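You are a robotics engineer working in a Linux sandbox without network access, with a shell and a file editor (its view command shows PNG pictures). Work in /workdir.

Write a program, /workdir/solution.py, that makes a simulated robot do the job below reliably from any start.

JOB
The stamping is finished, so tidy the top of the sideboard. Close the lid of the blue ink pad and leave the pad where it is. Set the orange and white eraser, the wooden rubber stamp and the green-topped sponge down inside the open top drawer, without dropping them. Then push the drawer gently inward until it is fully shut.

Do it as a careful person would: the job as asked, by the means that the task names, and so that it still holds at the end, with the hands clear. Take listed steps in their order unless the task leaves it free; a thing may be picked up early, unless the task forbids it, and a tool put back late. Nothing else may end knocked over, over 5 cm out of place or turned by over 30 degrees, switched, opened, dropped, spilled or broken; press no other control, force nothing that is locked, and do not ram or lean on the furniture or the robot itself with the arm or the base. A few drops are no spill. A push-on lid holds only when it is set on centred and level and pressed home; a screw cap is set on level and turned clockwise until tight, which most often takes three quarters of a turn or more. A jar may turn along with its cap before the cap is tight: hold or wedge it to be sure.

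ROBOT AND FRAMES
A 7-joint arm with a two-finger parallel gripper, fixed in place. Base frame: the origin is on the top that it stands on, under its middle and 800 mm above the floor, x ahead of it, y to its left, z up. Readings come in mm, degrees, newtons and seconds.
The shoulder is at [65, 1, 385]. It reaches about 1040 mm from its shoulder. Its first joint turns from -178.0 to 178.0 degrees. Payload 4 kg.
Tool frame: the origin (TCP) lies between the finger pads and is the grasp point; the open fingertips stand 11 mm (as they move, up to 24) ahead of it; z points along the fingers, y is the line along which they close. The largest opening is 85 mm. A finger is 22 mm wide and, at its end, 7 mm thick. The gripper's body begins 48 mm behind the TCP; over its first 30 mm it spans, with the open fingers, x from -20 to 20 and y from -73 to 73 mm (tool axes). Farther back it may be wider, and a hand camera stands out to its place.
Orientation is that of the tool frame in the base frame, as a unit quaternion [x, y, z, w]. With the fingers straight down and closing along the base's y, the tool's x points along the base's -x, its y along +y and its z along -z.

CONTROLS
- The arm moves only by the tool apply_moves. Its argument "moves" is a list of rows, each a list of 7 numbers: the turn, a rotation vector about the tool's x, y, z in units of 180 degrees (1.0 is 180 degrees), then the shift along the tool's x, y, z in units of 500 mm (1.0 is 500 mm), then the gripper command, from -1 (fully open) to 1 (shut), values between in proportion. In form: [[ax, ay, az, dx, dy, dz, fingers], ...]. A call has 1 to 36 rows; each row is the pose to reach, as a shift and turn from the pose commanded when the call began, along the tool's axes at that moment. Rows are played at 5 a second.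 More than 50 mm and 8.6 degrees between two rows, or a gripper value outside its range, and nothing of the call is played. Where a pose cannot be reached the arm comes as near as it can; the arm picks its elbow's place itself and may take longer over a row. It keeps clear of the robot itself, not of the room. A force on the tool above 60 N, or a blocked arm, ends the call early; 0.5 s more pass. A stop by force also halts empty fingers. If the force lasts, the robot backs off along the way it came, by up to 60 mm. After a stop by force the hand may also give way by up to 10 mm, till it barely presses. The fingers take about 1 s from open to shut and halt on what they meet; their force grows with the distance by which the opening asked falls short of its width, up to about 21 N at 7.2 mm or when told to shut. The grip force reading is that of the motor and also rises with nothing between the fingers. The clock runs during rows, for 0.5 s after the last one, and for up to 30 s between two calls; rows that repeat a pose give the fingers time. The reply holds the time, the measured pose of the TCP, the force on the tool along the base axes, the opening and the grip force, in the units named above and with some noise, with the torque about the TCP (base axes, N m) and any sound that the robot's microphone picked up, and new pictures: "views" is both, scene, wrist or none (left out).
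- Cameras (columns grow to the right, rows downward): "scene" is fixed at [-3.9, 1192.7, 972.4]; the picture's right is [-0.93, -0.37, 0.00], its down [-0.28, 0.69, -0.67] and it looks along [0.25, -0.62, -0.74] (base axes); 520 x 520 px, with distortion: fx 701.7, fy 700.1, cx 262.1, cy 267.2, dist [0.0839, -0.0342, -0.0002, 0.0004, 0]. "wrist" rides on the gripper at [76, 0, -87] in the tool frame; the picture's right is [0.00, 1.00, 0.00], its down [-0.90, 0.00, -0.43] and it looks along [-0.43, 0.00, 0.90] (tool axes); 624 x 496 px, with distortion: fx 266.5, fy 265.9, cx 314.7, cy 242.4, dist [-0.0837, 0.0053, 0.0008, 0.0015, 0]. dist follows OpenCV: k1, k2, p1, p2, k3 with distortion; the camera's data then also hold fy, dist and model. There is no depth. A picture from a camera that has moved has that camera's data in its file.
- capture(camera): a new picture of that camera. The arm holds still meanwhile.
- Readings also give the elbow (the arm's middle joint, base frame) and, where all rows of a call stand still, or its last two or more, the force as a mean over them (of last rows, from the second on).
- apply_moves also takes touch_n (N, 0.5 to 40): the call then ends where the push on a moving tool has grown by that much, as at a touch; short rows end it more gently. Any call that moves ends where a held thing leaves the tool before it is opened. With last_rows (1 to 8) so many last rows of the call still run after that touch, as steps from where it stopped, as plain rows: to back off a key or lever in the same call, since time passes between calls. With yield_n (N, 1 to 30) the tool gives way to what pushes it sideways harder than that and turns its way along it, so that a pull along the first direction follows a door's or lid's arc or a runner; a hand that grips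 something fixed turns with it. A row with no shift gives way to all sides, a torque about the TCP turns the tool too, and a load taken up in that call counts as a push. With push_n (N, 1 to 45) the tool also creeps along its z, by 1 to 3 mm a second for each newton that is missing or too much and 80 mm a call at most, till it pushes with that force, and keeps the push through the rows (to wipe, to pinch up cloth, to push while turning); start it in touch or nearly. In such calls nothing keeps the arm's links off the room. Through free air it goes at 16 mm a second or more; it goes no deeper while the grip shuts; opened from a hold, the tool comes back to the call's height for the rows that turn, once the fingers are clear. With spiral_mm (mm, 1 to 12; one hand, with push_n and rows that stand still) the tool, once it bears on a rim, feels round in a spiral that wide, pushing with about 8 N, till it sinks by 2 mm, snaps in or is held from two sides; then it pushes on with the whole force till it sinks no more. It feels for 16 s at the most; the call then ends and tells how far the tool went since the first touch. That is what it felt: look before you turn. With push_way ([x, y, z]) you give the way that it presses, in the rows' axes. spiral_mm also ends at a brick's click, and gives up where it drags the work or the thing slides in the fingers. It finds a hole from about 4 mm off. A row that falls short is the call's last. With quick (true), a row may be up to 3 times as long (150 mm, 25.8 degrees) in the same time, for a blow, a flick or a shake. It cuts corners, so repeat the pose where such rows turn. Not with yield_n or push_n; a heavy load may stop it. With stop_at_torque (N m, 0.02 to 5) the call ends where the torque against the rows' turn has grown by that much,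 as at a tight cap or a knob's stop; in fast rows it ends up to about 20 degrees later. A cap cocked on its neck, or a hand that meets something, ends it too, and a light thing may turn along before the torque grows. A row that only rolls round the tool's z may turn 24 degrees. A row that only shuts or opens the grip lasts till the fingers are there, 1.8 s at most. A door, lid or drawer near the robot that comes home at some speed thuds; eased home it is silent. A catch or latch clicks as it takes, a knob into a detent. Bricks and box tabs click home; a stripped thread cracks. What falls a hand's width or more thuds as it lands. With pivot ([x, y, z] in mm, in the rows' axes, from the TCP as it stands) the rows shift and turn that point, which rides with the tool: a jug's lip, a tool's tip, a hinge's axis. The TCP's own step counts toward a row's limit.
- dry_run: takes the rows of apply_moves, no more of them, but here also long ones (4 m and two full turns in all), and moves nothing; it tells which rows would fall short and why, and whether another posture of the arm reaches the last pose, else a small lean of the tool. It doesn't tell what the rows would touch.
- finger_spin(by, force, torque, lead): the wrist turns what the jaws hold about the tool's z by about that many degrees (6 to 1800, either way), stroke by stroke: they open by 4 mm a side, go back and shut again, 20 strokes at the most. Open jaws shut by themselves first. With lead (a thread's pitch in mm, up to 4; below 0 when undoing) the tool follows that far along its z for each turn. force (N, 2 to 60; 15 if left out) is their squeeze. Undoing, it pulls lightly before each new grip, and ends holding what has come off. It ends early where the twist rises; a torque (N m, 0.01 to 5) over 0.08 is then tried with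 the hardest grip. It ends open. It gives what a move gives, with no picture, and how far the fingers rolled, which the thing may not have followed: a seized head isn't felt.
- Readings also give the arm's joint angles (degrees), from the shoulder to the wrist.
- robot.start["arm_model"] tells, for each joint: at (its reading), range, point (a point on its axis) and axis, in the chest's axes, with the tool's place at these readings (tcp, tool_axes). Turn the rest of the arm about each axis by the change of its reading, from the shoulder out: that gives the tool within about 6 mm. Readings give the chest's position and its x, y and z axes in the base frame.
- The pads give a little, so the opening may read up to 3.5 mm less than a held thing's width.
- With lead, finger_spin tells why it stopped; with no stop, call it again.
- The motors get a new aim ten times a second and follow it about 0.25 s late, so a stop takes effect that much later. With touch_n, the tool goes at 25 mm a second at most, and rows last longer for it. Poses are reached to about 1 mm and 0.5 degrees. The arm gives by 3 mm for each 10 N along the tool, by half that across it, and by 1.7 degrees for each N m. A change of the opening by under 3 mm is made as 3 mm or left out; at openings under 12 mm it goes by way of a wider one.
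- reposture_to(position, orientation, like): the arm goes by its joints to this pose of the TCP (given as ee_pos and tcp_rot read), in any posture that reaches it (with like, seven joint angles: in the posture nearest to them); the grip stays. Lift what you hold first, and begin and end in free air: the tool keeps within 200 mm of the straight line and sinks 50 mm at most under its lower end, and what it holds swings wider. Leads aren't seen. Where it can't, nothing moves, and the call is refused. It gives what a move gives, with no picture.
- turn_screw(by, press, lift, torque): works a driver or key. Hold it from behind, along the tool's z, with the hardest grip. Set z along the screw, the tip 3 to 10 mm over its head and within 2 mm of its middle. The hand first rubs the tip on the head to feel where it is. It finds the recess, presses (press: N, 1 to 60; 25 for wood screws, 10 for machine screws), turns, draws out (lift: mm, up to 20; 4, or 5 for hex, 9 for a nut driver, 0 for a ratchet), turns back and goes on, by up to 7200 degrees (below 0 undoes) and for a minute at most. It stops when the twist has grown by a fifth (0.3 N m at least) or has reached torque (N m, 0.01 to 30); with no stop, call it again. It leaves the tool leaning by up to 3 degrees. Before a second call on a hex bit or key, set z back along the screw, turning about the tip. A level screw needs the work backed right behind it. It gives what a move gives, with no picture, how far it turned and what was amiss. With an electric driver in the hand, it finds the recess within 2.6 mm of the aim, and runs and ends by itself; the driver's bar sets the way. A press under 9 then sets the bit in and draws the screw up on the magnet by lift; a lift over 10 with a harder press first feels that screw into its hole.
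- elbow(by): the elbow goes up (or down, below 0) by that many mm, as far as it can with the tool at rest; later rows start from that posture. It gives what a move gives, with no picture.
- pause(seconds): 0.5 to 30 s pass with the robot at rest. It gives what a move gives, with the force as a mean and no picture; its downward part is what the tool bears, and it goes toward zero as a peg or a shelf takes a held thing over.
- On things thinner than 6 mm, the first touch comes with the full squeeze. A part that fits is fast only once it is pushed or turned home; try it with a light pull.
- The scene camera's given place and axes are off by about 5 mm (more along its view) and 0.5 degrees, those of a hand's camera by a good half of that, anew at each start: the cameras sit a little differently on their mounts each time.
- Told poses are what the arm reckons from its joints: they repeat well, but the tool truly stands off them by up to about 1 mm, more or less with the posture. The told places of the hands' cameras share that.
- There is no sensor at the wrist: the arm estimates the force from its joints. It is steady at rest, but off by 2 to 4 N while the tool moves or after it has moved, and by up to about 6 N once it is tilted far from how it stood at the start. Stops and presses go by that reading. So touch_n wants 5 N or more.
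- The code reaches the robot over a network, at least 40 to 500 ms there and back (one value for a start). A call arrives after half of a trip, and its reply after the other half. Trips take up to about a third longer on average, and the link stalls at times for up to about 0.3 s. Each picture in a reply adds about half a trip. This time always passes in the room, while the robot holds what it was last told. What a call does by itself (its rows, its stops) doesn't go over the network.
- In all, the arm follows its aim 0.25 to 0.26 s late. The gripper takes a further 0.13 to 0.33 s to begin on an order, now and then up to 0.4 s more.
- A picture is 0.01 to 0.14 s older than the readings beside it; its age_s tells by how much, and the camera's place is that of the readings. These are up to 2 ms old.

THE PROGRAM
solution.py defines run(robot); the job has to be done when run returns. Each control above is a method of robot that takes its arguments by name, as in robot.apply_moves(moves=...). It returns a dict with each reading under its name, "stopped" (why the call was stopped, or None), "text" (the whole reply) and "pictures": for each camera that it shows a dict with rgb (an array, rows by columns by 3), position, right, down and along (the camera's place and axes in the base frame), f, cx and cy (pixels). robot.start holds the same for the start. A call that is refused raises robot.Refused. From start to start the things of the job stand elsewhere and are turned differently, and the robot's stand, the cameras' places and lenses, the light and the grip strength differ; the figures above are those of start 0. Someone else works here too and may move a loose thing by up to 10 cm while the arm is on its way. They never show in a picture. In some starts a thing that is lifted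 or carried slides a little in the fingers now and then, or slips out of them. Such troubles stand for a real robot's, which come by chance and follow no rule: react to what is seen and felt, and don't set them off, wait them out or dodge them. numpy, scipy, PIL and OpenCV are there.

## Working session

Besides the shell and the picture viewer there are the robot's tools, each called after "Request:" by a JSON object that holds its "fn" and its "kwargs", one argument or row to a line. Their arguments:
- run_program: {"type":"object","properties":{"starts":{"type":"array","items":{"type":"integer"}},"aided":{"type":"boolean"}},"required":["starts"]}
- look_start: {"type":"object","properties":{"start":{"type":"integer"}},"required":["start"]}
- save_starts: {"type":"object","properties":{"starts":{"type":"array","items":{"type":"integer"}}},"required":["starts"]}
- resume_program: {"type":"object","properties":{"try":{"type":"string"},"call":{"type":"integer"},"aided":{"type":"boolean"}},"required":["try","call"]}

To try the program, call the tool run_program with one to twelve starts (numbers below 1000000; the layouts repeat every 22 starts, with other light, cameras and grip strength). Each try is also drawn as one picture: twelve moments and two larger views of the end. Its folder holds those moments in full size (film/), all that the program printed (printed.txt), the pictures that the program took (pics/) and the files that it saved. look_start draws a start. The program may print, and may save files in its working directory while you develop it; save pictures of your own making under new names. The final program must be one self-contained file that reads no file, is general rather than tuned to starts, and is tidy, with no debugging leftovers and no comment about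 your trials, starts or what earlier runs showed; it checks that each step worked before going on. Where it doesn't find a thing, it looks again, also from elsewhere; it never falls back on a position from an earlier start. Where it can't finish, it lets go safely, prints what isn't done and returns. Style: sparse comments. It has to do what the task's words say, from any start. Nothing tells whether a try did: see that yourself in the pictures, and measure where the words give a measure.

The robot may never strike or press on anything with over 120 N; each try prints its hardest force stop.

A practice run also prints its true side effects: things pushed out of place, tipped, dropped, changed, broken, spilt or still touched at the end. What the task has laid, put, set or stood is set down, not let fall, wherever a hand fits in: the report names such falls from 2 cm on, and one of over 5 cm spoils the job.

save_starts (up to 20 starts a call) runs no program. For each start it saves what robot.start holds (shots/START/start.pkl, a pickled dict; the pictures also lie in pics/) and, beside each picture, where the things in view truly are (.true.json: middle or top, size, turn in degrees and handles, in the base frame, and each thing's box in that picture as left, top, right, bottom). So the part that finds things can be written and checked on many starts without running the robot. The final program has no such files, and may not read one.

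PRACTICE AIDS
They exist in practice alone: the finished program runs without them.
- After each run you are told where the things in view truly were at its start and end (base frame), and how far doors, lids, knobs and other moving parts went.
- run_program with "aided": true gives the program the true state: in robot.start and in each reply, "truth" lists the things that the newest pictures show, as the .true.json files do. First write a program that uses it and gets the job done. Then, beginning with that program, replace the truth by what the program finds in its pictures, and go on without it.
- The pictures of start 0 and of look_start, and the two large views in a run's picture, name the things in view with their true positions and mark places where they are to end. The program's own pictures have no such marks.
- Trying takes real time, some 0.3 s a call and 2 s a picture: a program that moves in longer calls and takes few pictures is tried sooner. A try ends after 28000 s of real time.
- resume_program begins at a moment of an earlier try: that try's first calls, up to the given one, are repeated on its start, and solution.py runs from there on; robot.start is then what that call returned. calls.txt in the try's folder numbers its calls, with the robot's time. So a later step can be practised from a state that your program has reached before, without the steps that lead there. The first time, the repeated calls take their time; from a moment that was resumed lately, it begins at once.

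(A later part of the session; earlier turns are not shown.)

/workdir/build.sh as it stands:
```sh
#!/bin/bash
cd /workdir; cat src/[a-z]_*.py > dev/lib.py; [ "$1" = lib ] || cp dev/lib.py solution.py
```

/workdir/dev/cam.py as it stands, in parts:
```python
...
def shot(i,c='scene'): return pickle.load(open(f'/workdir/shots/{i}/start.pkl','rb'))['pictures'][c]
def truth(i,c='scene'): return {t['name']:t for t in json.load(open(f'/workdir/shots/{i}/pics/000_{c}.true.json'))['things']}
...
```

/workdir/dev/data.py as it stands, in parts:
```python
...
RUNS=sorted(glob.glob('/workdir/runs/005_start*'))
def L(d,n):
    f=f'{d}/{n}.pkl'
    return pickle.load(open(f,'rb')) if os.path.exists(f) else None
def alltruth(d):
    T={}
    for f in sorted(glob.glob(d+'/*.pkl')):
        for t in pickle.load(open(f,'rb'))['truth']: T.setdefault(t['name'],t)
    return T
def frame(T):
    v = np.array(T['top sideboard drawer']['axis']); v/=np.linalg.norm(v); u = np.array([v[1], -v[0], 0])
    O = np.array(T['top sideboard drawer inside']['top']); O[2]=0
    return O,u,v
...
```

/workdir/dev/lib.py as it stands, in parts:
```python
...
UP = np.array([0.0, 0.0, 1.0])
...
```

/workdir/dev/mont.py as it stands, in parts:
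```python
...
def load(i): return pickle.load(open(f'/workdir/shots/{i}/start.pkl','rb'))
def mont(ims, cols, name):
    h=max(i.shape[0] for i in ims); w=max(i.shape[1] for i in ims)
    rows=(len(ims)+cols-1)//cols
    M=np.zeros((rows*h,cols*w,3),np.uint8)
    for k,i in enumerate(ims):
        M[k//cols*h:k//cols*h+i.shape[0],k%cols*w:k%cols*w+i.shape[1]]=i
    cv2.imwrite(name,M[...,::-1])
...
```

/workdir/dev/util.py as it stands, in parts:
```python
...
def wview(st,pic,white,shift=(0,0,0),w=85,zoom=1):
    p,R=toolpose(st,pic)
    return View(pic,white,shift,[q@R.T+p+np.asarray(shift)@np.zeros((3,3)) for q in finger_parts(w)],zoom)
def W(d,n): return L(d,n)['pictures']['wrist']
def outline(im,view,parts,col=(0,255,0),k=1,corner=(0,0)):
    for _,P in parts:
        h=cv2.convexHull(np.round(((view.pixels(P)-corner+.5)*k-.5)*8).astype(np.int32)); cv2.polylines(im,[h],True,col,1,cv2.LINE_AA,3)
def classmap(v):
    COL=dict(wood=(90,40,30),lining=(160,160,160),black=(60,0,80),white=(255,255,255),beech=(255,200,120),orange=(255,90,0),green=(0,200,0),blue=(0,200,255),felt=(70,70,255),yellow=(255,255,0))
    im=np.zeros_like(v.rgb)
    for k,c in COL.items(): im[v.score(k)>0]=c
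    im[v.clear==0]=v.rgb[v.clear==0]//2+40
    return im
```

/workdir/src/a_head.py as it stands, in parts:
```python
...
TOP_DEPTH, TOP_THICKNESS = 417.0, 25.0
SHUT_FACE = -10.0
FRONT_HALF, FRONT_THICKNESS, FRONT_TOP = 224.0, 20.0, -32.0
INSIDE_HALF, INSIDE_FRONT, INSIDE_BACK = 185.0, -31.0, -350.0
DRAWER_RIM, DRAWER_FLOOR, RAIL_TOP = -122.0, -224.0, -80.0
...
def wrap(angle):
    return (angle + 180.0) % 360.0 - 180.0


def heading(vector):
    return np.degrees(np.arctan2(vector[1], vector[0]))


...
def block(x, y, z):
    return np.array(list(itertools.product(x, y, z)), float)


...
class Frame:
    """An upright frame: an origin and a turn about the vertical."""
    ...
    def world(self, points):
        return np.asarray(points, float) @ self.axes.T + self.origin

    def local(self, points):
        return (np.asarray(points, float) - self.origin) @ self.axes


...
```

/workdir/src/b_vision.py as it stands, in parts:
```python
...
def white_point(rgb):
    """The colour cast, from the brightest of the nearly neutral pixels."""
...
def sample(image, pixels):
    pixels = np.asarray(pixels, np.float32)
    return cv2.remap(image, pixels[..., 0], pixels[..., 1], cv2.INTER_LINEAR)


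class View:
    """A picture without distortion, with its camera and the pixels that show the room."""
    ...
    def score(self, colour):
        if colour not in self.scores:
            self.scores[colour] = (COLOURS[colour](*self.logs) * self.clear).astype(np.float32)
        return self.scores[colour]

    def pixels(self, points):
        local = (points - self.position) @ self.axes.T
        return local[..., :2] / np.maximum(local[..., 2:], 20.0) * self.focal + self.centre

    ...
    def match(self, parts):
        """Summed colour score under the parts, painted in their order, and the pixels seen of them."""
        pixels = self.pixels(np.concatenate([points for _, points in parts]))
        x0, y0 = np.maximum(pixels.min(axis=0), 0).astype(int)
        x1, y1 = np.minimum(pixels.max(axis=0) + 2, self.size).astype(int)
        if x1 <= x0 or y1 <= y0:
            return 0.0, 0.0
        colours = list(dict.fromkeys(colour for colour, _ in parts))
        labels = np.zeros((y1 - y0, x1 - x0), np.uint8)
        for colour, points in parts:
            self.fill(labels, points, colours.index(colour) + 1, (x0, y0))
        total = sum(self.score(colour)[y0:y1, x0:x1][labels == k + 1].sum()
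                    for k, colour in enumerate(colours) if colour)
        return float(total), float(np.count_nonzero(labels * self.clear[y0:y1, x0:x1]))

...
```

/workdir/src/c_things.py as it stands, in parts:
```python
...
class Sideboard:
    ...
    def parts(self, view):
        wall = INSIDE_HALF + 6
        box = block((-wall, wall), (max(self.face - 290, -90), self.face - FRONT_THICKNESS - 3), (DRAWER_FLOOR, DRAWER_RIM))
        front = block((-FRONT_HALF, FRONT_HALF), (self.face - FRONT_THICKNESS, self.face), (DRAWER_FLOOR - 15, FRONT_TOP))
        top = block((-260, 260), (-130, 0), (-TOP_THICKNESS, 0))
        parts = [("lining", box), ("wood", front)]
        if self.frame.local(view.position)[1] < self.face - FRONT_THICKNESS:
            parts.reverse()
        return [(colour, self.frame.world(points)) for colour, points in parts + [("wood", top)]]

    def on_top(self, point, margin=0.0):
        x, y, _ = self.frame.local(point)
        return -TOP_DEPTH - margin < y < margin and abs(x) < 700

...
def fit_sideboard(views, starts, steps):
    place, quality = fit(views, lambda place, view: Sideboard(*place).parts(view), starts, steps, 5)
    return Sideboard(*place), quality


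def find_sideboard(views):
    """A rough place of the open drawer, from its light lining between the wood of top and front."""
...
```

```bash
cd /workdir; cat dev/data.py dev/util.py dev/t6.py dev/t5.py dev/base.py dev/t9.py; cat dev/m.py dev/mp.py; ls runs; ls runs/005* | head -50
```

```text
import pickle, glob, os, numpy as np
RUNS=sorted(glob.glob('/workdir/runs/005_start*'))
def L(d,n):
    f=f'{d}/{n}.pkl'
    return pickle.load(open(f,'rb')) if os.path.exists(f) else None
def alltruth(d):
    T={}
    for f in sorted(glob.glob(d+'/*.pkl')):
        for t in pickle.load(open(f,'rb'))['truth']: T.setdefault(t['name'],t)
    return T
def frame(T):
    v = np.array(T['top sideboard drawer']['axis']); v/=np.linalg.norm(v); u = np.array([v[1], -v[0], 0])
    O = np.array(T['top sideboard drawer inside']['top']); O[2]=0
    return O,u,v
def syaw(t):
    if 'corners' in t:
        k=np.array(t['corners'])[:,:2]; e=max((k[1]-k[0],k[2]-k[1]),key=np.linalg.norm); return np.degrees(np.arctan2(e[1],e[0]))
    return t['yaw']
from lib import *
from data import *
from mont import mont
def toolpose(st, pic):
    p0=st['pictures']['wrist']; A0=np.array([p0[k] for k in ('right','down','along')]); R0=Rotation.from_quat(st['tcp_rot']).as_matrix()
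    A=np.array([pic[k] for k in ('right','down','along')])
    R=A.T@A0@R0
    return np.array(pic['position'])-R@[76,0,-86.7], R
def wview(st,pic,white,shift=(0,0,0),w=85,zoom=1):
    p,R=toolpose(st,pic)
    return View(pic,white,shift,[q@R.T+p+np.asarray(shift)@np.zeros((3,3)) for q in finger_parts(w)],zoom)
def W(d,n): return L(d,n)['pictures']['wrist']
def outline(im,view,parts,col=(0,255,0),k=1,corner=(0,0)):
    for _,P in parts:
        h=cv2.convexHull(np.round(((view.pixels(P)-corner+.5)*k-.5)*8).astype(np.int32)); cv2.polylines(im,[h],True,col,1,cv2.LINE_AA,3)
def classmap(v):
    COL=dict(wood=(90,40,30),lining=(160,160,160),black=(60,0,80),white=(255,255,255),beech=(255,200,120),orange=(255,90,0),green=(0,200,0),blue=(0,200,255),felt=(70,70,255),yellow=(255,255,0))
    im=np.zeros_like(v.rgb)
    for k,c in COL.items(): im[v.score(k)>0]=c
    im[v.clear==0]=v.rgb[v.clear==0]//2+40
    return im
from util import *
import time
SH=pickle.load(open('sh.pkl','rb'))
NM={'eraser':'eraser','stamp':'rubber stamp','sponge':'sponge'}; KEY={'eraser':'aser','stamp':'tamp','sponge':'onge'}
ims=[]
for d in RUNS:
    st=L(d,'start'); wh=white_point(W(d,'s1')['rgb']); T=alltruth(d); O,u,v=frame(T); yaw=heading(u)
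    V={n:wview(st,W(d,n),wh,SH[d]) for n in ('s1','s2','s3','pad','aser','tamp','onge') if L(d,n)}
    E0=O-20*v; t=time.time()
    b,q=fit_sideboard([V['s1'],V['s2']],[(E0[0]+9,E0[1]-9,yaw+3,200)],(12,12,3,16))
    out=f"{d[-2:]} board {Frame(*E0[:2],yaw).local(b.frame.origin)[:2].round(1)} {wrap(b.frame.yaw-yaw):.1f} face {b.face+Frame(*E0[:2],yaw).local(b.frame.origin)[1]:.1f} q{q:.2f}"
    im=V['s1'].rgb.copy(); outline(im,V['s1'],b.parts(V['s1']))
    p=find_pad([V['s2'],V['s3']],b.on_top); p2,q=fit_pad([V['pad']],[(*p.frame.origin[:2],p.frame.yaw,p.angle)]); tp=T['ink pad']
    out+=f" | pad {p2.frame.local(tp['centre'])[:2].round(1)} {wrap(p2.frame.yaw-yaw):.1f} {p.angle:.0f} {p2.angle:.0f} q{q:.2f}\n   "
    outline(im,V['s1'],p2.parts(0))
    for n in NM:
        tt=T[NM[n]]
        for vs in ([V['s1'],V['s2'],V['s3']],[V[KEY[n]]] if KEY[n] in V else []):
            th=find_thing(n,vs,0,b.on_top) if vs else None
            out+=f" {n[:3]} "+(f"{(th.frame.origin-tt['centre'])[:2].round(1)} {wrap(2*(th.frame.yaw-syaw(tt)))/2:.0f} q{th.quality:.2f}{'T' if th.rest.tipped else ''}" if th else 'None')
            if th and len(vs)==1: outline(im,V['s1'],th.parts())
    print(out,round(time.time()-t,1)); ims.append(im[40:440,200:750])
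mont(ims[1:4],3,'/workdir/view/a.png')
from util import *
import time
ims=[];SH={}
for d in RUNS:
    st=L(d,'start'); wh=white_point(W(d,'s1')['rgb']); pics=[W(d,n) for n in ('s1','s2','s3')]
    vs=[wview(st,p,wh) for p in pics]; t=time.time()
    sh=mount_shift(vs,[toolpose(st,p) for p in pics]); 
    pics2=[W(d,n) for n in ('pad','tamp','s3')]
    sh2=mount_shift([wview(st,p,wh) for p in pics2],[toolpose(st,p) for p in pics2])
    print(d[-2:],np.round(wh,2),np.round(white_point(st['pictures']['wrist']['rgb']),2),sh.round(1),sh2.round(1),round(time.time()-t,1)); SH[d]=sh
    v=wview(st,pics[1],wh,sh); p,R=toolpose(st,pics[1]); k=2; c=np.array([240,310])
    im=cv2.resize(v.rgb[310:420,240:510],None,fx=k,fy=k,interpolation=cv2.INTER_CUBIC); im=(255*(im/255.)**.6).astype(np.uint8)
    outline(im,v,[(0,block((11,),(s*42.7,s*50),(11,-26.5))@R.T+p) for s in (1,-1)]+[(0,block((11,-11),(s*42.7,),(11,-26.5))@R.T+p) for s in (1,-1)],k=k,corner=c); ims.append(im)
pickle.dump(SH,open('sh.pkl','wb'))
mont(ims[:9],3,'/workdir/view/a.png')
ims=[]
for d in (RUNS[1],RUNS[4]):
    st=L(d,'start'); wh=white_point(W(d,'s1')['rgb'])
    for n in ('s1','s3','tamp'): ims.append(classmap(wview(st,W(d,n),wh,SH[d]))[30:500,60:690])
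mont(ims,3,'/workdir/view/b.png')
import numpy as np, cv2, pickle
from scipy.spatial.transform import Rotation as Rot
FLIP=np.diag([1.,-1,-1])
def rot(yaw,pitch=0,roll=0):
    return Rot.from_euler('z',yaw,degrees=True).as_matrix()@FLIP@Rot.from_euler('YX',[pitch,roll],degrees=True).as_matrix()
def wrap(a): return (a+180)%360-180
def tip(w): return 11+np.sqrt(57.5**2-(37-(85-w)/2)**2)-44
class Arm:
    def __init__(s, robot):
        s.r = robot; s.grip = -1.0; s.take(robot.start)
        az=np.degrees(np.arctan2(s.p[1],s.p[0]-60)); rel=(180-az)%360
        if robot.start['joint angles'][6]<0: rel-=360
        s.q=np.r_[s.p,az+rel,0,0]
    def take(s, r):
        s.last = r
        if r.get('ee_pos') is not None:
            s.p = np.array(r['ee_pos'], float); s.R = Rot.from_quat(r['tcp_rot']).as_matrix()
        if r.get('truth') is not None: s.T={t['name']:t for t in r['truth']}
        return r
    def row(s,q):
        return list(Rot.from_matrix(s.R.T@rot(*q[3:])).as_rotvec()/np.pi)+list(s.R.T@(q[:3]-s.p)/500)+[s.grip]
    def go(s, *qs, step=40, w=None, **kw):
        if w is not None: s.grip=1-2*w/85
        path=[];a=np.r_[s.p,s.q[3:]]
        for b in qs:
            b=np.array(b,float); n=int(max(1,np.ceil(max(np.linalg.norm(b[:3]-a[:3])/step,np.linalg.norm(b[3:]-a[3:])/7))))
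            path+=[a+(b-a)*k/n for k in range(1,n+1)]; a=b
        path.append(a)
        for i in range(0,len(path),36):
            r=s.take(s.r.apply_moves(moves=[s.row(q) for q in path[i:i+36]],**kw)); s.q=path[i:i+36][-1]
            if r['stopped']: break
        return r
    def fingers(s,w):
        s.grip=1-2*w/85
        return s.take(s.r.apply_moves(moves=[[0]*6+[s.grip]]*3))
    def shot(s, name, cam='wrist'):
        r = s.take(s.r.capture(camera=cam))
        pickle.dump(dict(r, p=s.p, R=s.R), open(name + '.pkl', 'wb'))
        return r
    def say(s,n):
        r=s.last
        print(n, r.get('time'), r.get('ee_pos'), 'F',r.get('ft_force'), 'w',r.get('opening'), r.get('gripper_force'), r['stopped'], {k:v for k,v in r.items() if k not in ('text','stopped','time','ee_pos','tcp_rot','ft_force','torque','opening','gripper_force','joint angles','elbow','chest position','chest axes','truth','pictures',"joints allow a turn about the tool's z of")})
from util import *
from cam import Cam, tri
SH=pickle.load(open('sh.pkl','rb'))
ims=[]
for d in RUNS[2:8]:
    st=L(d,'start'); wh=white_point(W(d,'s1')['rgb']); T=alltruth(d)
    for n,tn,key in (('stamp','rubber stamp','s1'),('stamp','rubber stamp','pad'),('eraser','eraser','aser')):
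        V=wview(st,W(d,key),wh,SH[d]); tt=T[tn]; th=Thing(n,THINGS[n][2][0],Frame(*tt['centre'][:2],tt['yaw']))
        c=V.pixels(np.array(tt['centre'])).astype(int); h=60 if n=='stamp' else 40; k=140/h; c=np.clip(c,h,V.size-h)-h
        im=cv2.resize(V.rgb[c[1]:c[1]+2*h,c[0]:c[0]+2*h],(280,280),interpolation=cv2.INTER_CUBIC); outline(im,V,th.parts(),k=k,corner=c); ims.append(im)
        if n=='eraser':
            a,b,v=[sample(x.astype(np.float32),V.pixels(th.frame.world([[(s*22,0,12) for s in (1,-1)]])))[0].round(2) for x in V.logs]; print(a,b,v)
mont(ims[0::3]+ims[1::3]+ims[2::3],6,'/workdir/view/a.png')
# drawer orthos at several heights
ims=[]
d=RUNS[3]; st=L(d,'start'); wh=white_point(W(d,'s1')['rgb']); T=alltruth(d); O,u,v=frame(T)
for d in RUNS[1:7]:
  st=L(d,'start'); wh=white_point(W(d,'s1')['rgb']); T=alltruth(d); O,u,v=frame(T)
  V=wview(st,W(d,'s1'),wh,SH[d]); g=np.log(V.rgb.astype(np.float32).mean(2)+5)
  def prof(P0,dirn,along,span,rng):
    t=np.arange(*rng,0.5); pts=P0+t[:,None,None]*dirn+np.linspace(*span,40)[None,:,None]*along
    p=sample(g,V.pixels(pts)).mean(1); dp=np.gradient(p); k=[i for i in range(1,len(t)-1) if abs(dp[i])>0.025 and abs(dp[i])>=abs(dp[i-1]) and abs(dp[i])>abs(dp[i+1])]
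    return ' '.join(f"{t[i]:.0f}{'+' if dp[i]>0 else '-'}" for i in k)
  print(d[-2:],'edge',prof(O,v,u,(-130,30),(-40,0)),'| front',prof(O-32*UP,v,u,(-100,100),(150,210)),'| rim v',prof(O-122*UP,v,u,(-100,100),(150,180)),'| rim u',prof(O-122*UP,u,v,(20,130),(170,230)),'/',prof(O-122*UP,u,v,(20,130),(-230,-170)),'| floor u',prof(O-224*UP,u,v,(20,130),(170,200)),'/',prof(O-224*UP,u,v,(20,130),(-200,-170)),'| panel',prof(O-32*UP,u,v,(174,186),(210,240)),prof(O-32*UP,u,v,(174,186),(-240,-210)))
  V=wview(st,W(d,'s2'),wh,SH[d]); g=np.log(V.rgb.astype(np.float32).mean(2)+5)
  print('   edge',prof(O,v,u,(-100,100),(-40,0)),'| front',prof(O-32*UP,v,u,(-100,100),(150,210)),'| rim v',prof(O-122*UP,v,u,(-100,100),(145,180)),'| rim u',prof(O-122*UP,u,v,(90,140),(170,250)),'| wall',prof(O,v,u,(100,250),(-460,-400)),'| panel',prof(O-32*UP,u,v,(174,186),(210,240)))
import sys, cv2, numpy as np
from mont import mont
# m.py out cols files...
ims=[cv2.imread(f)[...,::-1].copy() for f in sys.argv[3:]]
for i,f in zip(ims,sys.argv[3:]): cv2.putText(i,'/'.join(f.split('/')[-3:]).replace('/pics','')[:-4],(3,14),0,0.45,(255,255,0),1)
mont(ims,int(sys.argv[2]),'/workdir/view/'+sys.argv[1]+'.png')
import sys, cv2, numpy as np, pickle
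from mont import mont
# mp.py out cols dir names...
ims=[]
for n in sys.argv[4:]:
    r=pickle.load(open(f'{sys.argv[3]}/{n}.pkl','rb')); i=list(r['pictures'].values())[0]['rgb'].copy(); cv2.putText(i,n,(3,14),0,0.5,(255,255,0),1); ims.append(cv2.resize(i,None,fx=.75,fy=.75,interpolation=cv2.INTER_AREA))
mont(ims,int(sys.argv[2]),'/workdir/view/'+sys.argv[1]+'.png')
003_start16
004_start0
005_start45
005_start46
005_start47
005_start49
005_start52
005_start53
005_start57
005_start58
005_start59
005_start61
005_start62
005_start63
runs/005_start45:
calls.txt
film
film.png
pad.pkl
pics
printed.txt
s1.pkl
s2.pkl
s3.pkl
solution.py
start.pkl
tamp.pkl

runs/005_start46:
aser.pkl
calls.txt
film
film.png
onge.pkl
pad.pkl
pics
printed.txt
s1.pkl
s2.pkl
s3.pkl
sc.pkl
solution.py
start.pkl
tamp.pkl

runs/005_start47:
aser.pkl
calls.txt
film
film.png
onge.pkl
pad.pkl
pics
printed.txt
s1.pkl
s2.pkl
s3.pkl
sc.pkl
solution.py
start.pkl
tamp.pkl

runs/005_start49:
aser.pkl
```

View /workdir/start0/pics/000_scene.png

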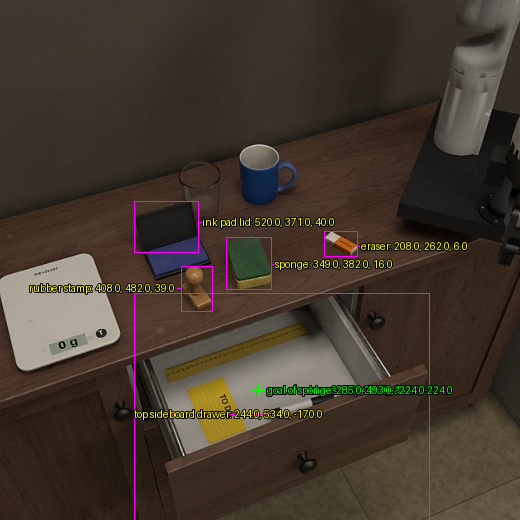

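```bash
cd /workdir/dev; python mp.py a 3 ../runs/005_start46 s1 s2 s3 pad tamp aser; cat mont.py; cat cam.py
```

```text
import pickle, numpy as np, cv2, sys
def load(i): return pickle.load(open(f'/workdir/shots/{i}/start.pkl','rb'))
def mont(ims, cols, name):
    h=max(i.shape[0] for i in ims); w=max(i.shape[1] for i in ims)
    rows=(len(ims)+cols-1)//cols
    M=np.zeros((rows*h,cols*w,3),np.uint8)
    for k,i in enumerate(ims):
        M[k//cols*h:k//cols*h+i.shape[0],k%cols*w:k%cols*w+i.shape[1]]=i
    cv2.imwrite(name,M[...,::-1])
if __name__=='__main__':
    for g in range(4):
        ims=[]
        for i in range(g*6,g*6+6):
            im=load(i)['pictures']['scene']['rgb'].copy()
            cv2.putText(im,str(i),(5,20),0,0.7,(255,255,0),2)
            ims.append(im)
        mont(ims,3,f'/workdir/view/sc{g}.png')
import numpy as np, cv2, json, pickle
class Cam:
    def __init__(s, pic):
        s.rgb = np.asarray(pic['rgb']); s.o = np.array(pic['position'], float)
        s.R = np.array([pic['right'], pic['down'], pic['along']], float)
        s.K = np.array([[pic['f'], 0, pic['cx']], [0, pic.get('fy', pic['f']), pic['cy']], [0, 0, 1.0]])
        s.dist = np.array(pic.get('dist', [0] * 5), float)
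    def px(s, P):
        q = (np.asarray(P, float) - s.o) @ s.R.T
        z = np.maximum(q[..., 2], 1e-3); x, y = q[..., 0] / z, q[..., 1] / z
        k1, k2, p1, p2, k3 = s.dist
        r2 = x * x + y * y; rr=np.minimum(r2,4)
        g = 1 + rr * (k1 + rr * (k2 + rr * k3))
        return np.stack([s.K[0, 0] * (x * g + 2 * p1 * x * y + p2 * (r2 + 2 * x * x)) + s.K[0, 2],
                         s.K[1, 1] * (y * g + p1 * (r2 + 2 * y * y) + 2 * p2 * x * y) + s.K[1, 2]], -1)
    def ray(s, uv):
        uv = np.asarray(uv, float)
        n = cv2.undistortPointsIter(uv.reshape(-1, 1, 2), s.K, s.dist, None, None, (3, 30, 1e-6)).reshape(-1, 2)
        d = np.c_[n, np.ones(len(n))] @ s.R
        return (d / np.linalg.norm(d, axis=1, keepdims=True)).reshape(uv.shape[:-1] + (3,))
    def at(s, uv, z):
        d = s.ray(uv)
        return s.o + d * ((z - s.o[2]) / d[..., 2:3])
def loadpic(path):
    j=json.load(open(path+'.json')); j['rgb']=cv2.imread(path+'.png')[...,::-1].copy(); return j
def shot(i,c='scene'): return pickle.load(open(f'/workdir/shots/{i}/start.pkl','rb'))['pictures'][c]
def truth(i,c='scene'): return {t['name']:t for t in json.load(open(f'/workdir/shots/{i}/pics/000_{c}.true.json'))['things']}
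def tri(pairs):
    A=np.zeros((3,3));b=np.zeros(3)
    for c,uv in pairs:
        d=c.ray(uv); M=np.eye(3)-np.outer(d,d); A+=M; b+=M@c.o
    P=np.linalg.solve(A,b)
    return P.round(1),[np.linalg.norm(c.px(P)-uv).round(1) for c,uv in pairs]
def crop(c,box,k):
    x0,y0,x1,y1=box
    im=cv2.resize(c.rgb[y0:y1,x0:x1],None,fx=k,fy=k,interpolation=cv2.INTER_CUBIC)
    return im
def poly(im,c,P,col=(0,255,0),box=(0,0),k=1,closed=True):
    P=np.array(P,float); 
    if closed: P=np.r_[P,P[:1]]
    Q=np.concatenate([np.linspace(P[i],P[i+1],15) for i in range(len(P)-1)])
    uv=(c.px(Q)-box[:2]+0.5)*k-0.5
    cv2.polylines(im,[np.round(uv*8).astype(np.int32)],False,col,1,cv2.LINE_AA,3)
```

View /workdir/view/a.png

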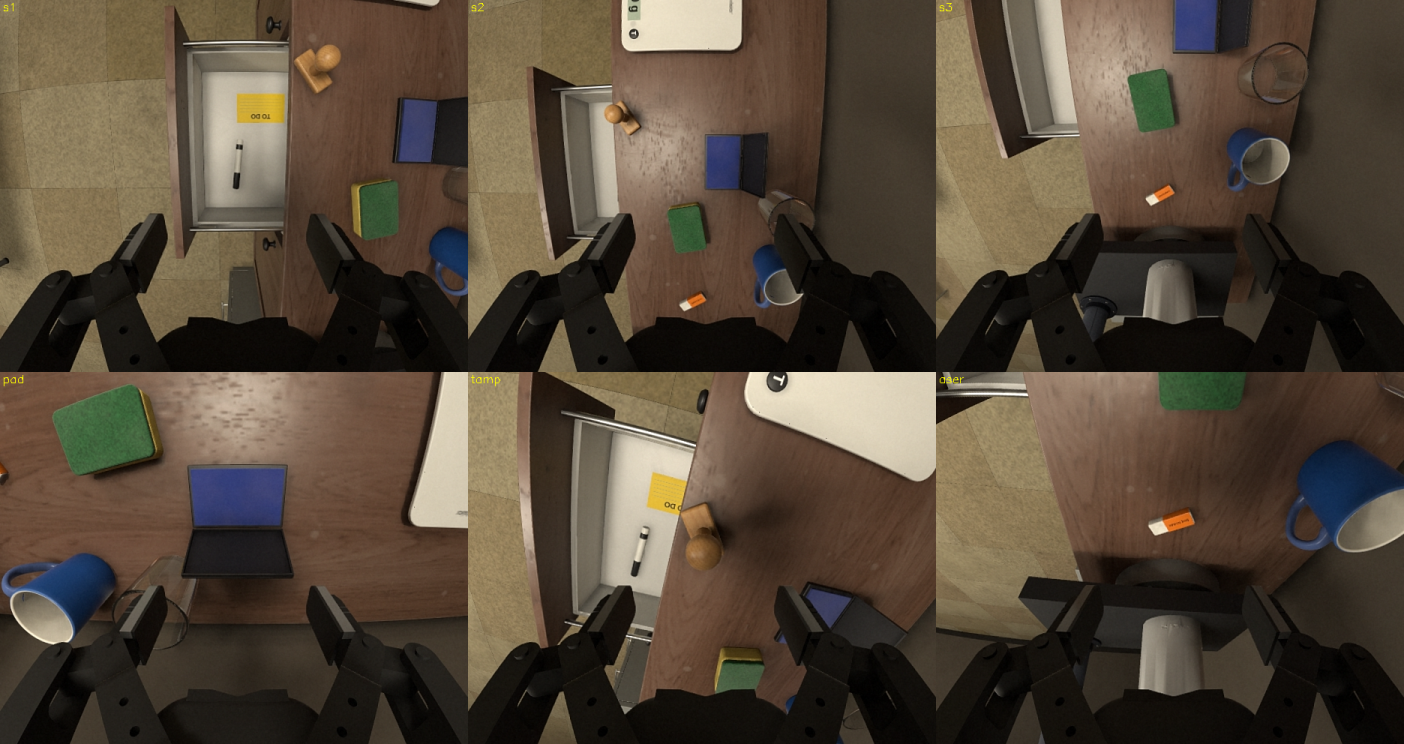

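```bash
cd /workdir/dev; cat > t10.py <<'E'
from util import *
SH=pickle.load(open('sh.pkl','rb'))
# rectified strips in (t along edge direction) for each view, to locate edges; intersect lines
def edges(V,P0,dirn,along,span,rng,thr=0.02):
    g=np.log(V.rgb.astype(np.float32)+5); 
    t=np.arange(*rng,0.5); pts=P0+t[:,None,None]*dirn+np.linspace(*span,40)[None,:,None]*along
    p=sample(g,V.pixels(pts)).mean(1); dp=np.gradient(p,axis=0); m=np.linalg.norm(dp,axis=1)/1.73
    k=[i for i in range(1,len(t)-1) if m[i]>thr and m[i]>=m[i-1] and m[i]>m[i+1]]
    return ' '.join(f"{t[i]:.1f}{'+' if dp[i].sum()>0 else '-'}" for i in k)
for d in RUNS[1:6]:
  st=L(d,'start'); wh=white_point(W(d,'s1')['rgb']); T=alltruth(d); O,u,v=frame(T)
  for n in ('s1','s2','tamp'):
    V=wview(st,W(d,n),wh,SH[d]); c=V.position-O
    print(d[-2:],n,'cam',np.round([c@u,c@v,c[2]]),'panel',edges(V,O-32*UP,v,u,(-60,100),(140,210),0.015),'| edge',edges(V,O,v,u,(-60,60),(-40,0)))
E
python t10.py; python - <<'E'
import sys; sys.path.insert(0,'/workdir/dev')
from data import *
T=alltruth(RUNS[1])
for k in T:
    if 'drawer' in k or 'goal' in k: print(k,{a:b for a,b in T[k].items() if a!='box'})
print(T.keys())
E
```

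```text
46 s1 cam [ -9.  70. 329.] panel 143.5+ 152.5- 171.5- 174.5+ 190.0- 192.5+ | edge -21.0+ -18.5- -13.5+ -7.0-
46 s2 cam [  51. -199.  400.] panel 174.5- 178.0+ 195.5+ | edge -19.5+
46 tamp cam [175. -29. 218.] panel 175.5- 178.0+ 194.5- | edge -20.5+ -18.0+
47 s1 cam [-12.  72. 332.] panel 147.5+ 157.0- 175.5- 178.5+ 194.0- | edge -17.5+ -14.5- -10.0+ -3.5-
47 s2 cam [  47. -199.  400.] panel 182.5+ 200.5+ | edge -16.0+
47 tamp cam [ 167. -313.  222.] panel 144.0- 148.0- 152.0- 156.0- 160.0- 164.0- 168.5- 172.5- 176.5- 180.5- 184.5- 191.5+ 194.0+ 197.0- 201.0- 205.0- | edge -17.0-
49 s1 cam [-14.  72. 328.] panel 145.5+ 154.5- 173.0- 176.0+ 191.5- | edge -20.0+ -17.0- -14.0+ -8.5+ -4.5-
49 s2 cam [  47. -200.  397.] panel 179.0+ 197.0+ | edge -18.5+
49 tamp cam [   9. -147.  218.] panel 142.0- 143.5- 145.0- 146.5- 148.5- 150.0- 151.5- 153.0- 154.5- 156.0- 157.5- 159.5- 161.0- 162.5- 164.0- 165.5- 167.0- 168.5- 170.0- 172.0- 173.5- | edge -19.5+
52 s1 cam [-10.  68. 325.] panel 143.0+ 152.0- 171.0- 174.0+ 189.5- | edge -22.0+ -19.0- -14.0+ -7.5-
52 s2 cam [  50. -202.  393.] panel 177.5+ 195.0+ | edge -20.0+
52 tamp cam [ 223. -168.  214.] panel 180.5+ 198.0- | edge -22.0+ -8.5- -3.0-
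53 s1 cam [ -9.  72. 332.] panel 144.5+ 153.5- 174.5+ 190.0- | edge -21.0+ -18.5- -13.5+ -6.0-
53 s2 cam [  51. -199.  401.] panel 175.5+ 193.5+ | edge -20.5+
53 tamp cam [ 107. -101.  220.] panel 178.0+ 195.0- 202.5- 204.5- 206.0- 208.0- | edge -23.0+ -16.0+ -12.0+
top sideboard drawer inside {'name': 'top sideboard drawer inside', 'top': [500.0, 197.0, -224.0], 'size': [371.0, 319.0], 'yaw': 180.0}
top sideboard drawer {'name': 'top sideboard drawer', 'centre': [500.0, 255.0, -170.0], 'handles': [[500.0, 411.0, -140.0]], 'moves': 'slides', 'axis': [0.0, 1.0, 0.0], 'now': 220.0, 'shut_open': [0.0, 308.0]}
dict_keys(['ink pad lid', 'eraser', 'top sideboard drawer inside', 'rubber stamp', 'sponge', 'top sideboard drawer', 'mug', 'tumbler', 'ink pad', 'ruler', 'letter scale tare button', 'letter scale', 'index card', 'marker pen', 'marker pen cap'])
```

```bash
cd /workdir; python - <<'E'
import re
s=open('src/a_head.py').read()
s=s.replace("SHUT_FACE = -10.0","SHUT_FACE = -11.0").replace("FRONT_HALF, FRONT_THICKNESS, FRONT_TOP = 224.0, 20.0, -32.0","FRONT_HALF, FRONT_THICKNESS, FRONT_TOP = 228.0, 18.0, -27.0").replace("INSIDE_HALF, INSIDE_FRONT, INSIDE_BACK = 185.0, -31.0, -350.0","INSIDE_HALF, INSIDE_FRONT, INSIDE_BACK = 185.0, -30.0, -349.0")
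open('src/a_head.py','w').write(s)
s=open('src/c_things.py').read()
a=s.index("        wall = INSIDE_HALF + 6"); b=s.index("    def on_top")
s=s[:a]+'''        wall = INSIDE_HALF + 19
        box = block((-wall, wall), (max(self.face - 290, -90), self.face - FRONT_THICKNESS), (DRAWER_FLOOR, DRAWER_RIM))
        front = block((-FRONT_HALF, FRONT_HALF), (self.face - FRONT_THICKNESS, self.face), (DRAWER_FLOOR - 15, FRONT_TOP))
        parts = [("lining", box), ("wood", front)]
        if self.frame.local(view.position)[1] < self.face - FRONT_THICKNESS:
            parts.reverse()
        parts += [(None, block((-400, 400), (-300, 0), (-TOP_THICKNESS, 0))),
                  ("wood", block((-160, 160), (-25, 0), (-TOP_THICKNESS, 0)))]
        return [(colour, self.frame.world(points)) for colour, points in parts]

'''+s[b:]
open('src/c_things.py','w').write(s)
s=open('src/b_vision.py').read()
s=s.replace('''        total = sum(self.score(colour)[y0:y1, x0:x1][labels == k + 1].sum()
                    for k, colour in enumerate(colours) if colour)
        return float(total), float(np.count_nonzero(labels * self.clear[y0:y1, x0:x1]))''','''        labels *= self.clear[y0:y1, x0:x1]
        scores = [self.score(colour)[y0:y1, x0:x1][labels == k + 1] for k, colour in enumerate(colours) if colour]
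        return float(sum(score.sum() for score in scores)), sum(len(score) for score in scores)''')
open('src/b_vision.py','w').write(s)
E
./build.sh lib; cd dev; cat > t11.py <<'E'
from util import *
import time
SH=pickle.load(open('sh.pkl','rb'))
ims=[]
for d in RUNS:
    st=L(d,'start'); wh=white_point(W(d,'s1')['rgb']); T=alltruth(d); O,u,v=frame(T); yaw=heading(u)
    V={n:wview(st,W(d,n),wh,SH[d],zoom=0.7) for n in ('s1','s2')}
    E0=O-20*v; out=d[-2:]
    for vs in ([V['s1']],[V['s1'],V['s2']]):
        t=time.time()
        b,q=fit_sideboard(vs,[(E0[0]+19,E0[1]-19,yaw+3,200)],(12,12,3,16))
        out+=f" board {Frame(*E0[:2],yaw).local(b.frame.origin)[:2].round(1)} {wrap(b.frame.yaw-yaw):.1f} face {b.face+Frame(*E0[:2],yaw).local(b.frame.origin)[1]:.1f} q{q:.2f} {time.time()-t:.1f}s"
    print(out)
    im=classmap(V['s1']); outline(im,V['s1'],b.parts(V['s1'])); ims.append(im[10:330,80:460])
mont(ims[:6],3,'/workdir/view/a.png')
import cam
for i in range(40):
    p=cam.shot(i); T=cam.truth(i); t=time.time()
    v=View(p,white_point(p['rgb']),zoom=0.5); b=find_sideboard([v])
    try:
        O,u,vv=frame(T); yaw=heading(u); E0=O-20*vv
        print(i,(Frame(*E0[:2],yaw).local(b.frame.origin)[:2].round(),round(wrap(b.frame.yaw-yaw),1)) if b else None,round(time.time()-t,1),end=' | ')
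    except KeyError: print(i,'notruth',b and b.frame.origin.round(),end=' | ')
E
python t11.py
```

```text
45 board [-8.   1.2] -0.4 face 212.2 q0.67 0.0s board [-3.7  0.2] -0.4 face 213.2 q0.62 0.1s
46 board [-6.1 -0.2] 0.0 face 209.8 q0.69 0.0s board [-4.2 -1. ] 0.4 face 210.0 q0.63 0.1s
47 board [-5.  2.] 0.0 face 214.5 q0.73 0.0s board [-5.   1.6] 0.2 face 214.6 q0.71 0.1s
49 board [6.9 0.2] 0.1 face 212.7 q0.64 0.0s board [-5.  -0.1] 0.2 face 212.4 q0.60 0.1s
52 board [ 6.9 -1.9] -0.3 face 210.1 q0.73 0.0s board [-4.  -2.2] -0.1 face 210.8 q0.74 0.1s
53 board [-3.7 -1.9] 0.2 face 210.1 q0.75 0.0s board [-4.8 -1.9] 0.4 face 211.1 q0.71 0.1s
57 board [-1.  -1.3] -0.2 face 211.2 q0.75 0.0s board [-1.8 -1.1] 0.0 face 210.9 q0.74 0.1s
58 board [ 5.6 -0.6] -0.2 face 210.4 q0.72 0.0s board [-0.5 -0.9] 0.0 face 211.1 q0.72 0.1s
59 board [-1.2  0.5] 0.0 face 211.5 q0.75 0.0s board [-7.1  0. ] -0.3 face 212.5 q0.73 0.1s
61 board [-8.  -2.5] -0.4 face 210.5 q0.73 0.0s board [-7.2 -1.4] -0.5 face 211.1 q0.73 0.1s
62 board [-1.6  2.8] 0.3 face 213.2 q0.76 0.0s board [-1.6  1.6] 0.2 face 214.6 q0.74 0.1s
63 board [-5.4  1.6] 0.4 face 212.6 q0.73 0.0s board [-5.4  0.9] 0.4 face 213.9 q0.70 0.1s
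0 (array([-10.,  22.]), np.float64(0.7)) 0.2 | 1 (array([-0., 12.]), np.float64(-0.2)) 0.3 | 2 (array([-94.,  21.]), np.float64(0.0)) 0.3 | 3 (array([13., -1.]), np.float64(-4.1)) 0.2 | 4 (array([27.,  6.]), np.float64(-2.9)) 0.2 | 5 (array([-38.,  11.]), np.float64(-1.0)) 0.2 | 6 (array([-33.,  17.]), np.float64(-1.0)) 0.2 | 7 (array([8., 7.]), np.float64(-1.9)) 0.1 | 8 (array([ 0., 15.]), np.float64(-1.0)) 0.3 | 9 (array([-38.,  16.]), np.float64(1.0)) 0.2 | 10 (array([ 4., 21.]), np.float64(0.1)) 0.2 | 11 (array([-30.,   8.]), np.float64(3.9)) 0.2 | 12 (array([-11.,  21.]), np.float64(0.4)) 0.3 | 13 (array([13., 19.]), np.float64(-1.0)) 0.2 | 14 (array([-2., 26.]), np.float64(-0.6)) 0.1 | 15 (array([ -5., 186.]), np.float64(178.1)) 0.2 | 16 (array([32., 10.]), np.float64(-1.5)) 0.1 | 17 (array([-33.,   8.]), np.float64(3.5)) 0.2 | 18 (array([3., 0.]), np.float64(-4.0)) 0.3 | 19 (array([16.,  8.]), np.float64(-3.1)) 0.2 | 20 (array([-4., 18.]), np.float64(-1.0)) 0.1 | 21 (array([-18.,  14.]), np.float64(-0.9)) 0.2 | 22 (array([15., 13.]), np.float64(0.3)) 0.2 | 23 (array([-36.,   8.]), np.float64(1.9)) 0.2 | 24 (array([-32.,  -5.]), np.float64(1.2)) 0.1 | 25 (array([-18.,  17.]), np.float64(3.5)) 0.1 | 26 (array([ 6., 15.]), np.float64(0.2)) 0.2 | 27 (array([-10.,  14.]), np.float64(0.3)) 0.1 | 28 (array([ 3., 16.]), np.float64(0.8)) 0.2 | 29 (array([-38., -12.]), np.float64(1.0)) 0.1 | 30 (array([-29.,  15.]), np.float64(0.8)) 0.1 | 31 (array([-11.,   2.]), np.float64(-2.5)) 0.1 | 32 (array([-37.,   8.]), np.float64(-0.5)) 0.3 | 33 (array([ 291., -286.]), np.float64(-45.0)) 0.3 | 34 (array([17., 20.]), np.float64(-2.0)) 0.2 | 35 (array([-24.,   7.]), np.float64(1.0)) 0.2 | 36 (array([17., -6.]), np.float64(-2.8)) 0.2 | 37 (array([ 313., -275.]), np.float64(24.0)) 0.1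 | 38 (array([15., 26.]), np.float64(-0.9)) 0.2 | 39 (array([ 206., -237.]), np.float64(-64.0)) 0.1 | 
```

View /workdir/view/a.png

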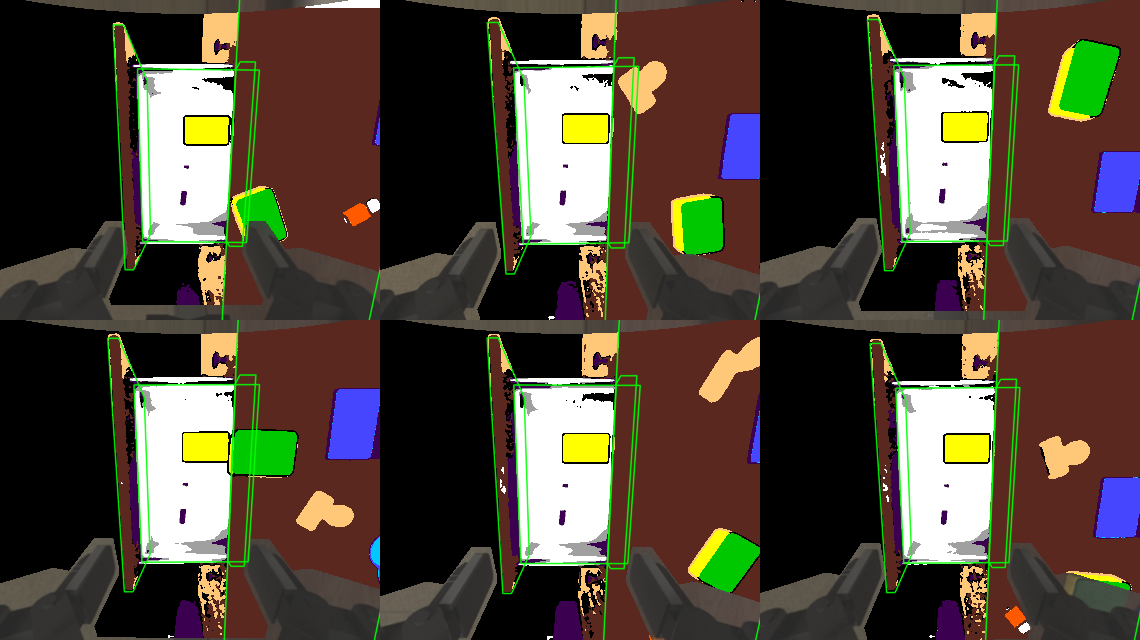

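```bash
cd /workdir/dev; cat > t12.py <<'E'
from util import *
import cam
ims=[];ims2=[]
for i in (15,33,37,39,2):
    p=cam.shot(i); T=cam.truth(i)
    v=View(p,white_point(p['rgb']),zoom=0.5); b=find_sideboard([v]); im=v.rgb.copy(); outline(im,v,b.parts(v)); ims.append(im); ims2.append(classmap(v)); print(i,np.round(white_point(p['rgb']),2))
mont(ims+ims2,5,'/workdir/view/a.png')
for i in range(22):
    O,u,vv=frame(cam.truth(i)); E0=O-20*vv; print(Frame(*E0[:2],heading(u)).local([0,0,0])[:2].round(),round(heading(u)),end='; ')
E
python t12.py
```

```text
15 [ 0.   -0.01]
33 [0.1  0.11]
37 [0.01 0.09]
39 [-0.03  0.02]
2 [0.02 0.03]
[-550. -127.] 45; [-550. -127.] 45; [-500. -177.] 0; [-550. -127.] 0; [-500. -127.] 0; [-550. -178.] 45; [-550. -178.] 45; [-550. -127.] 45; [-550. -127.] 45; [-550. -127.] 45; [-550. -127.] 45; [-550. -127.] 45; [-550. -127.] 0; [-500. -128.] -45; [-500. -177.] 45; [-549. -128.] -45; [-550. -177.] 0; [-550. -127.] 0; [-550. -127.] 0; [-550. -127.] 0; [-500. -128.] 45; [-550. -127.] 0; 
```

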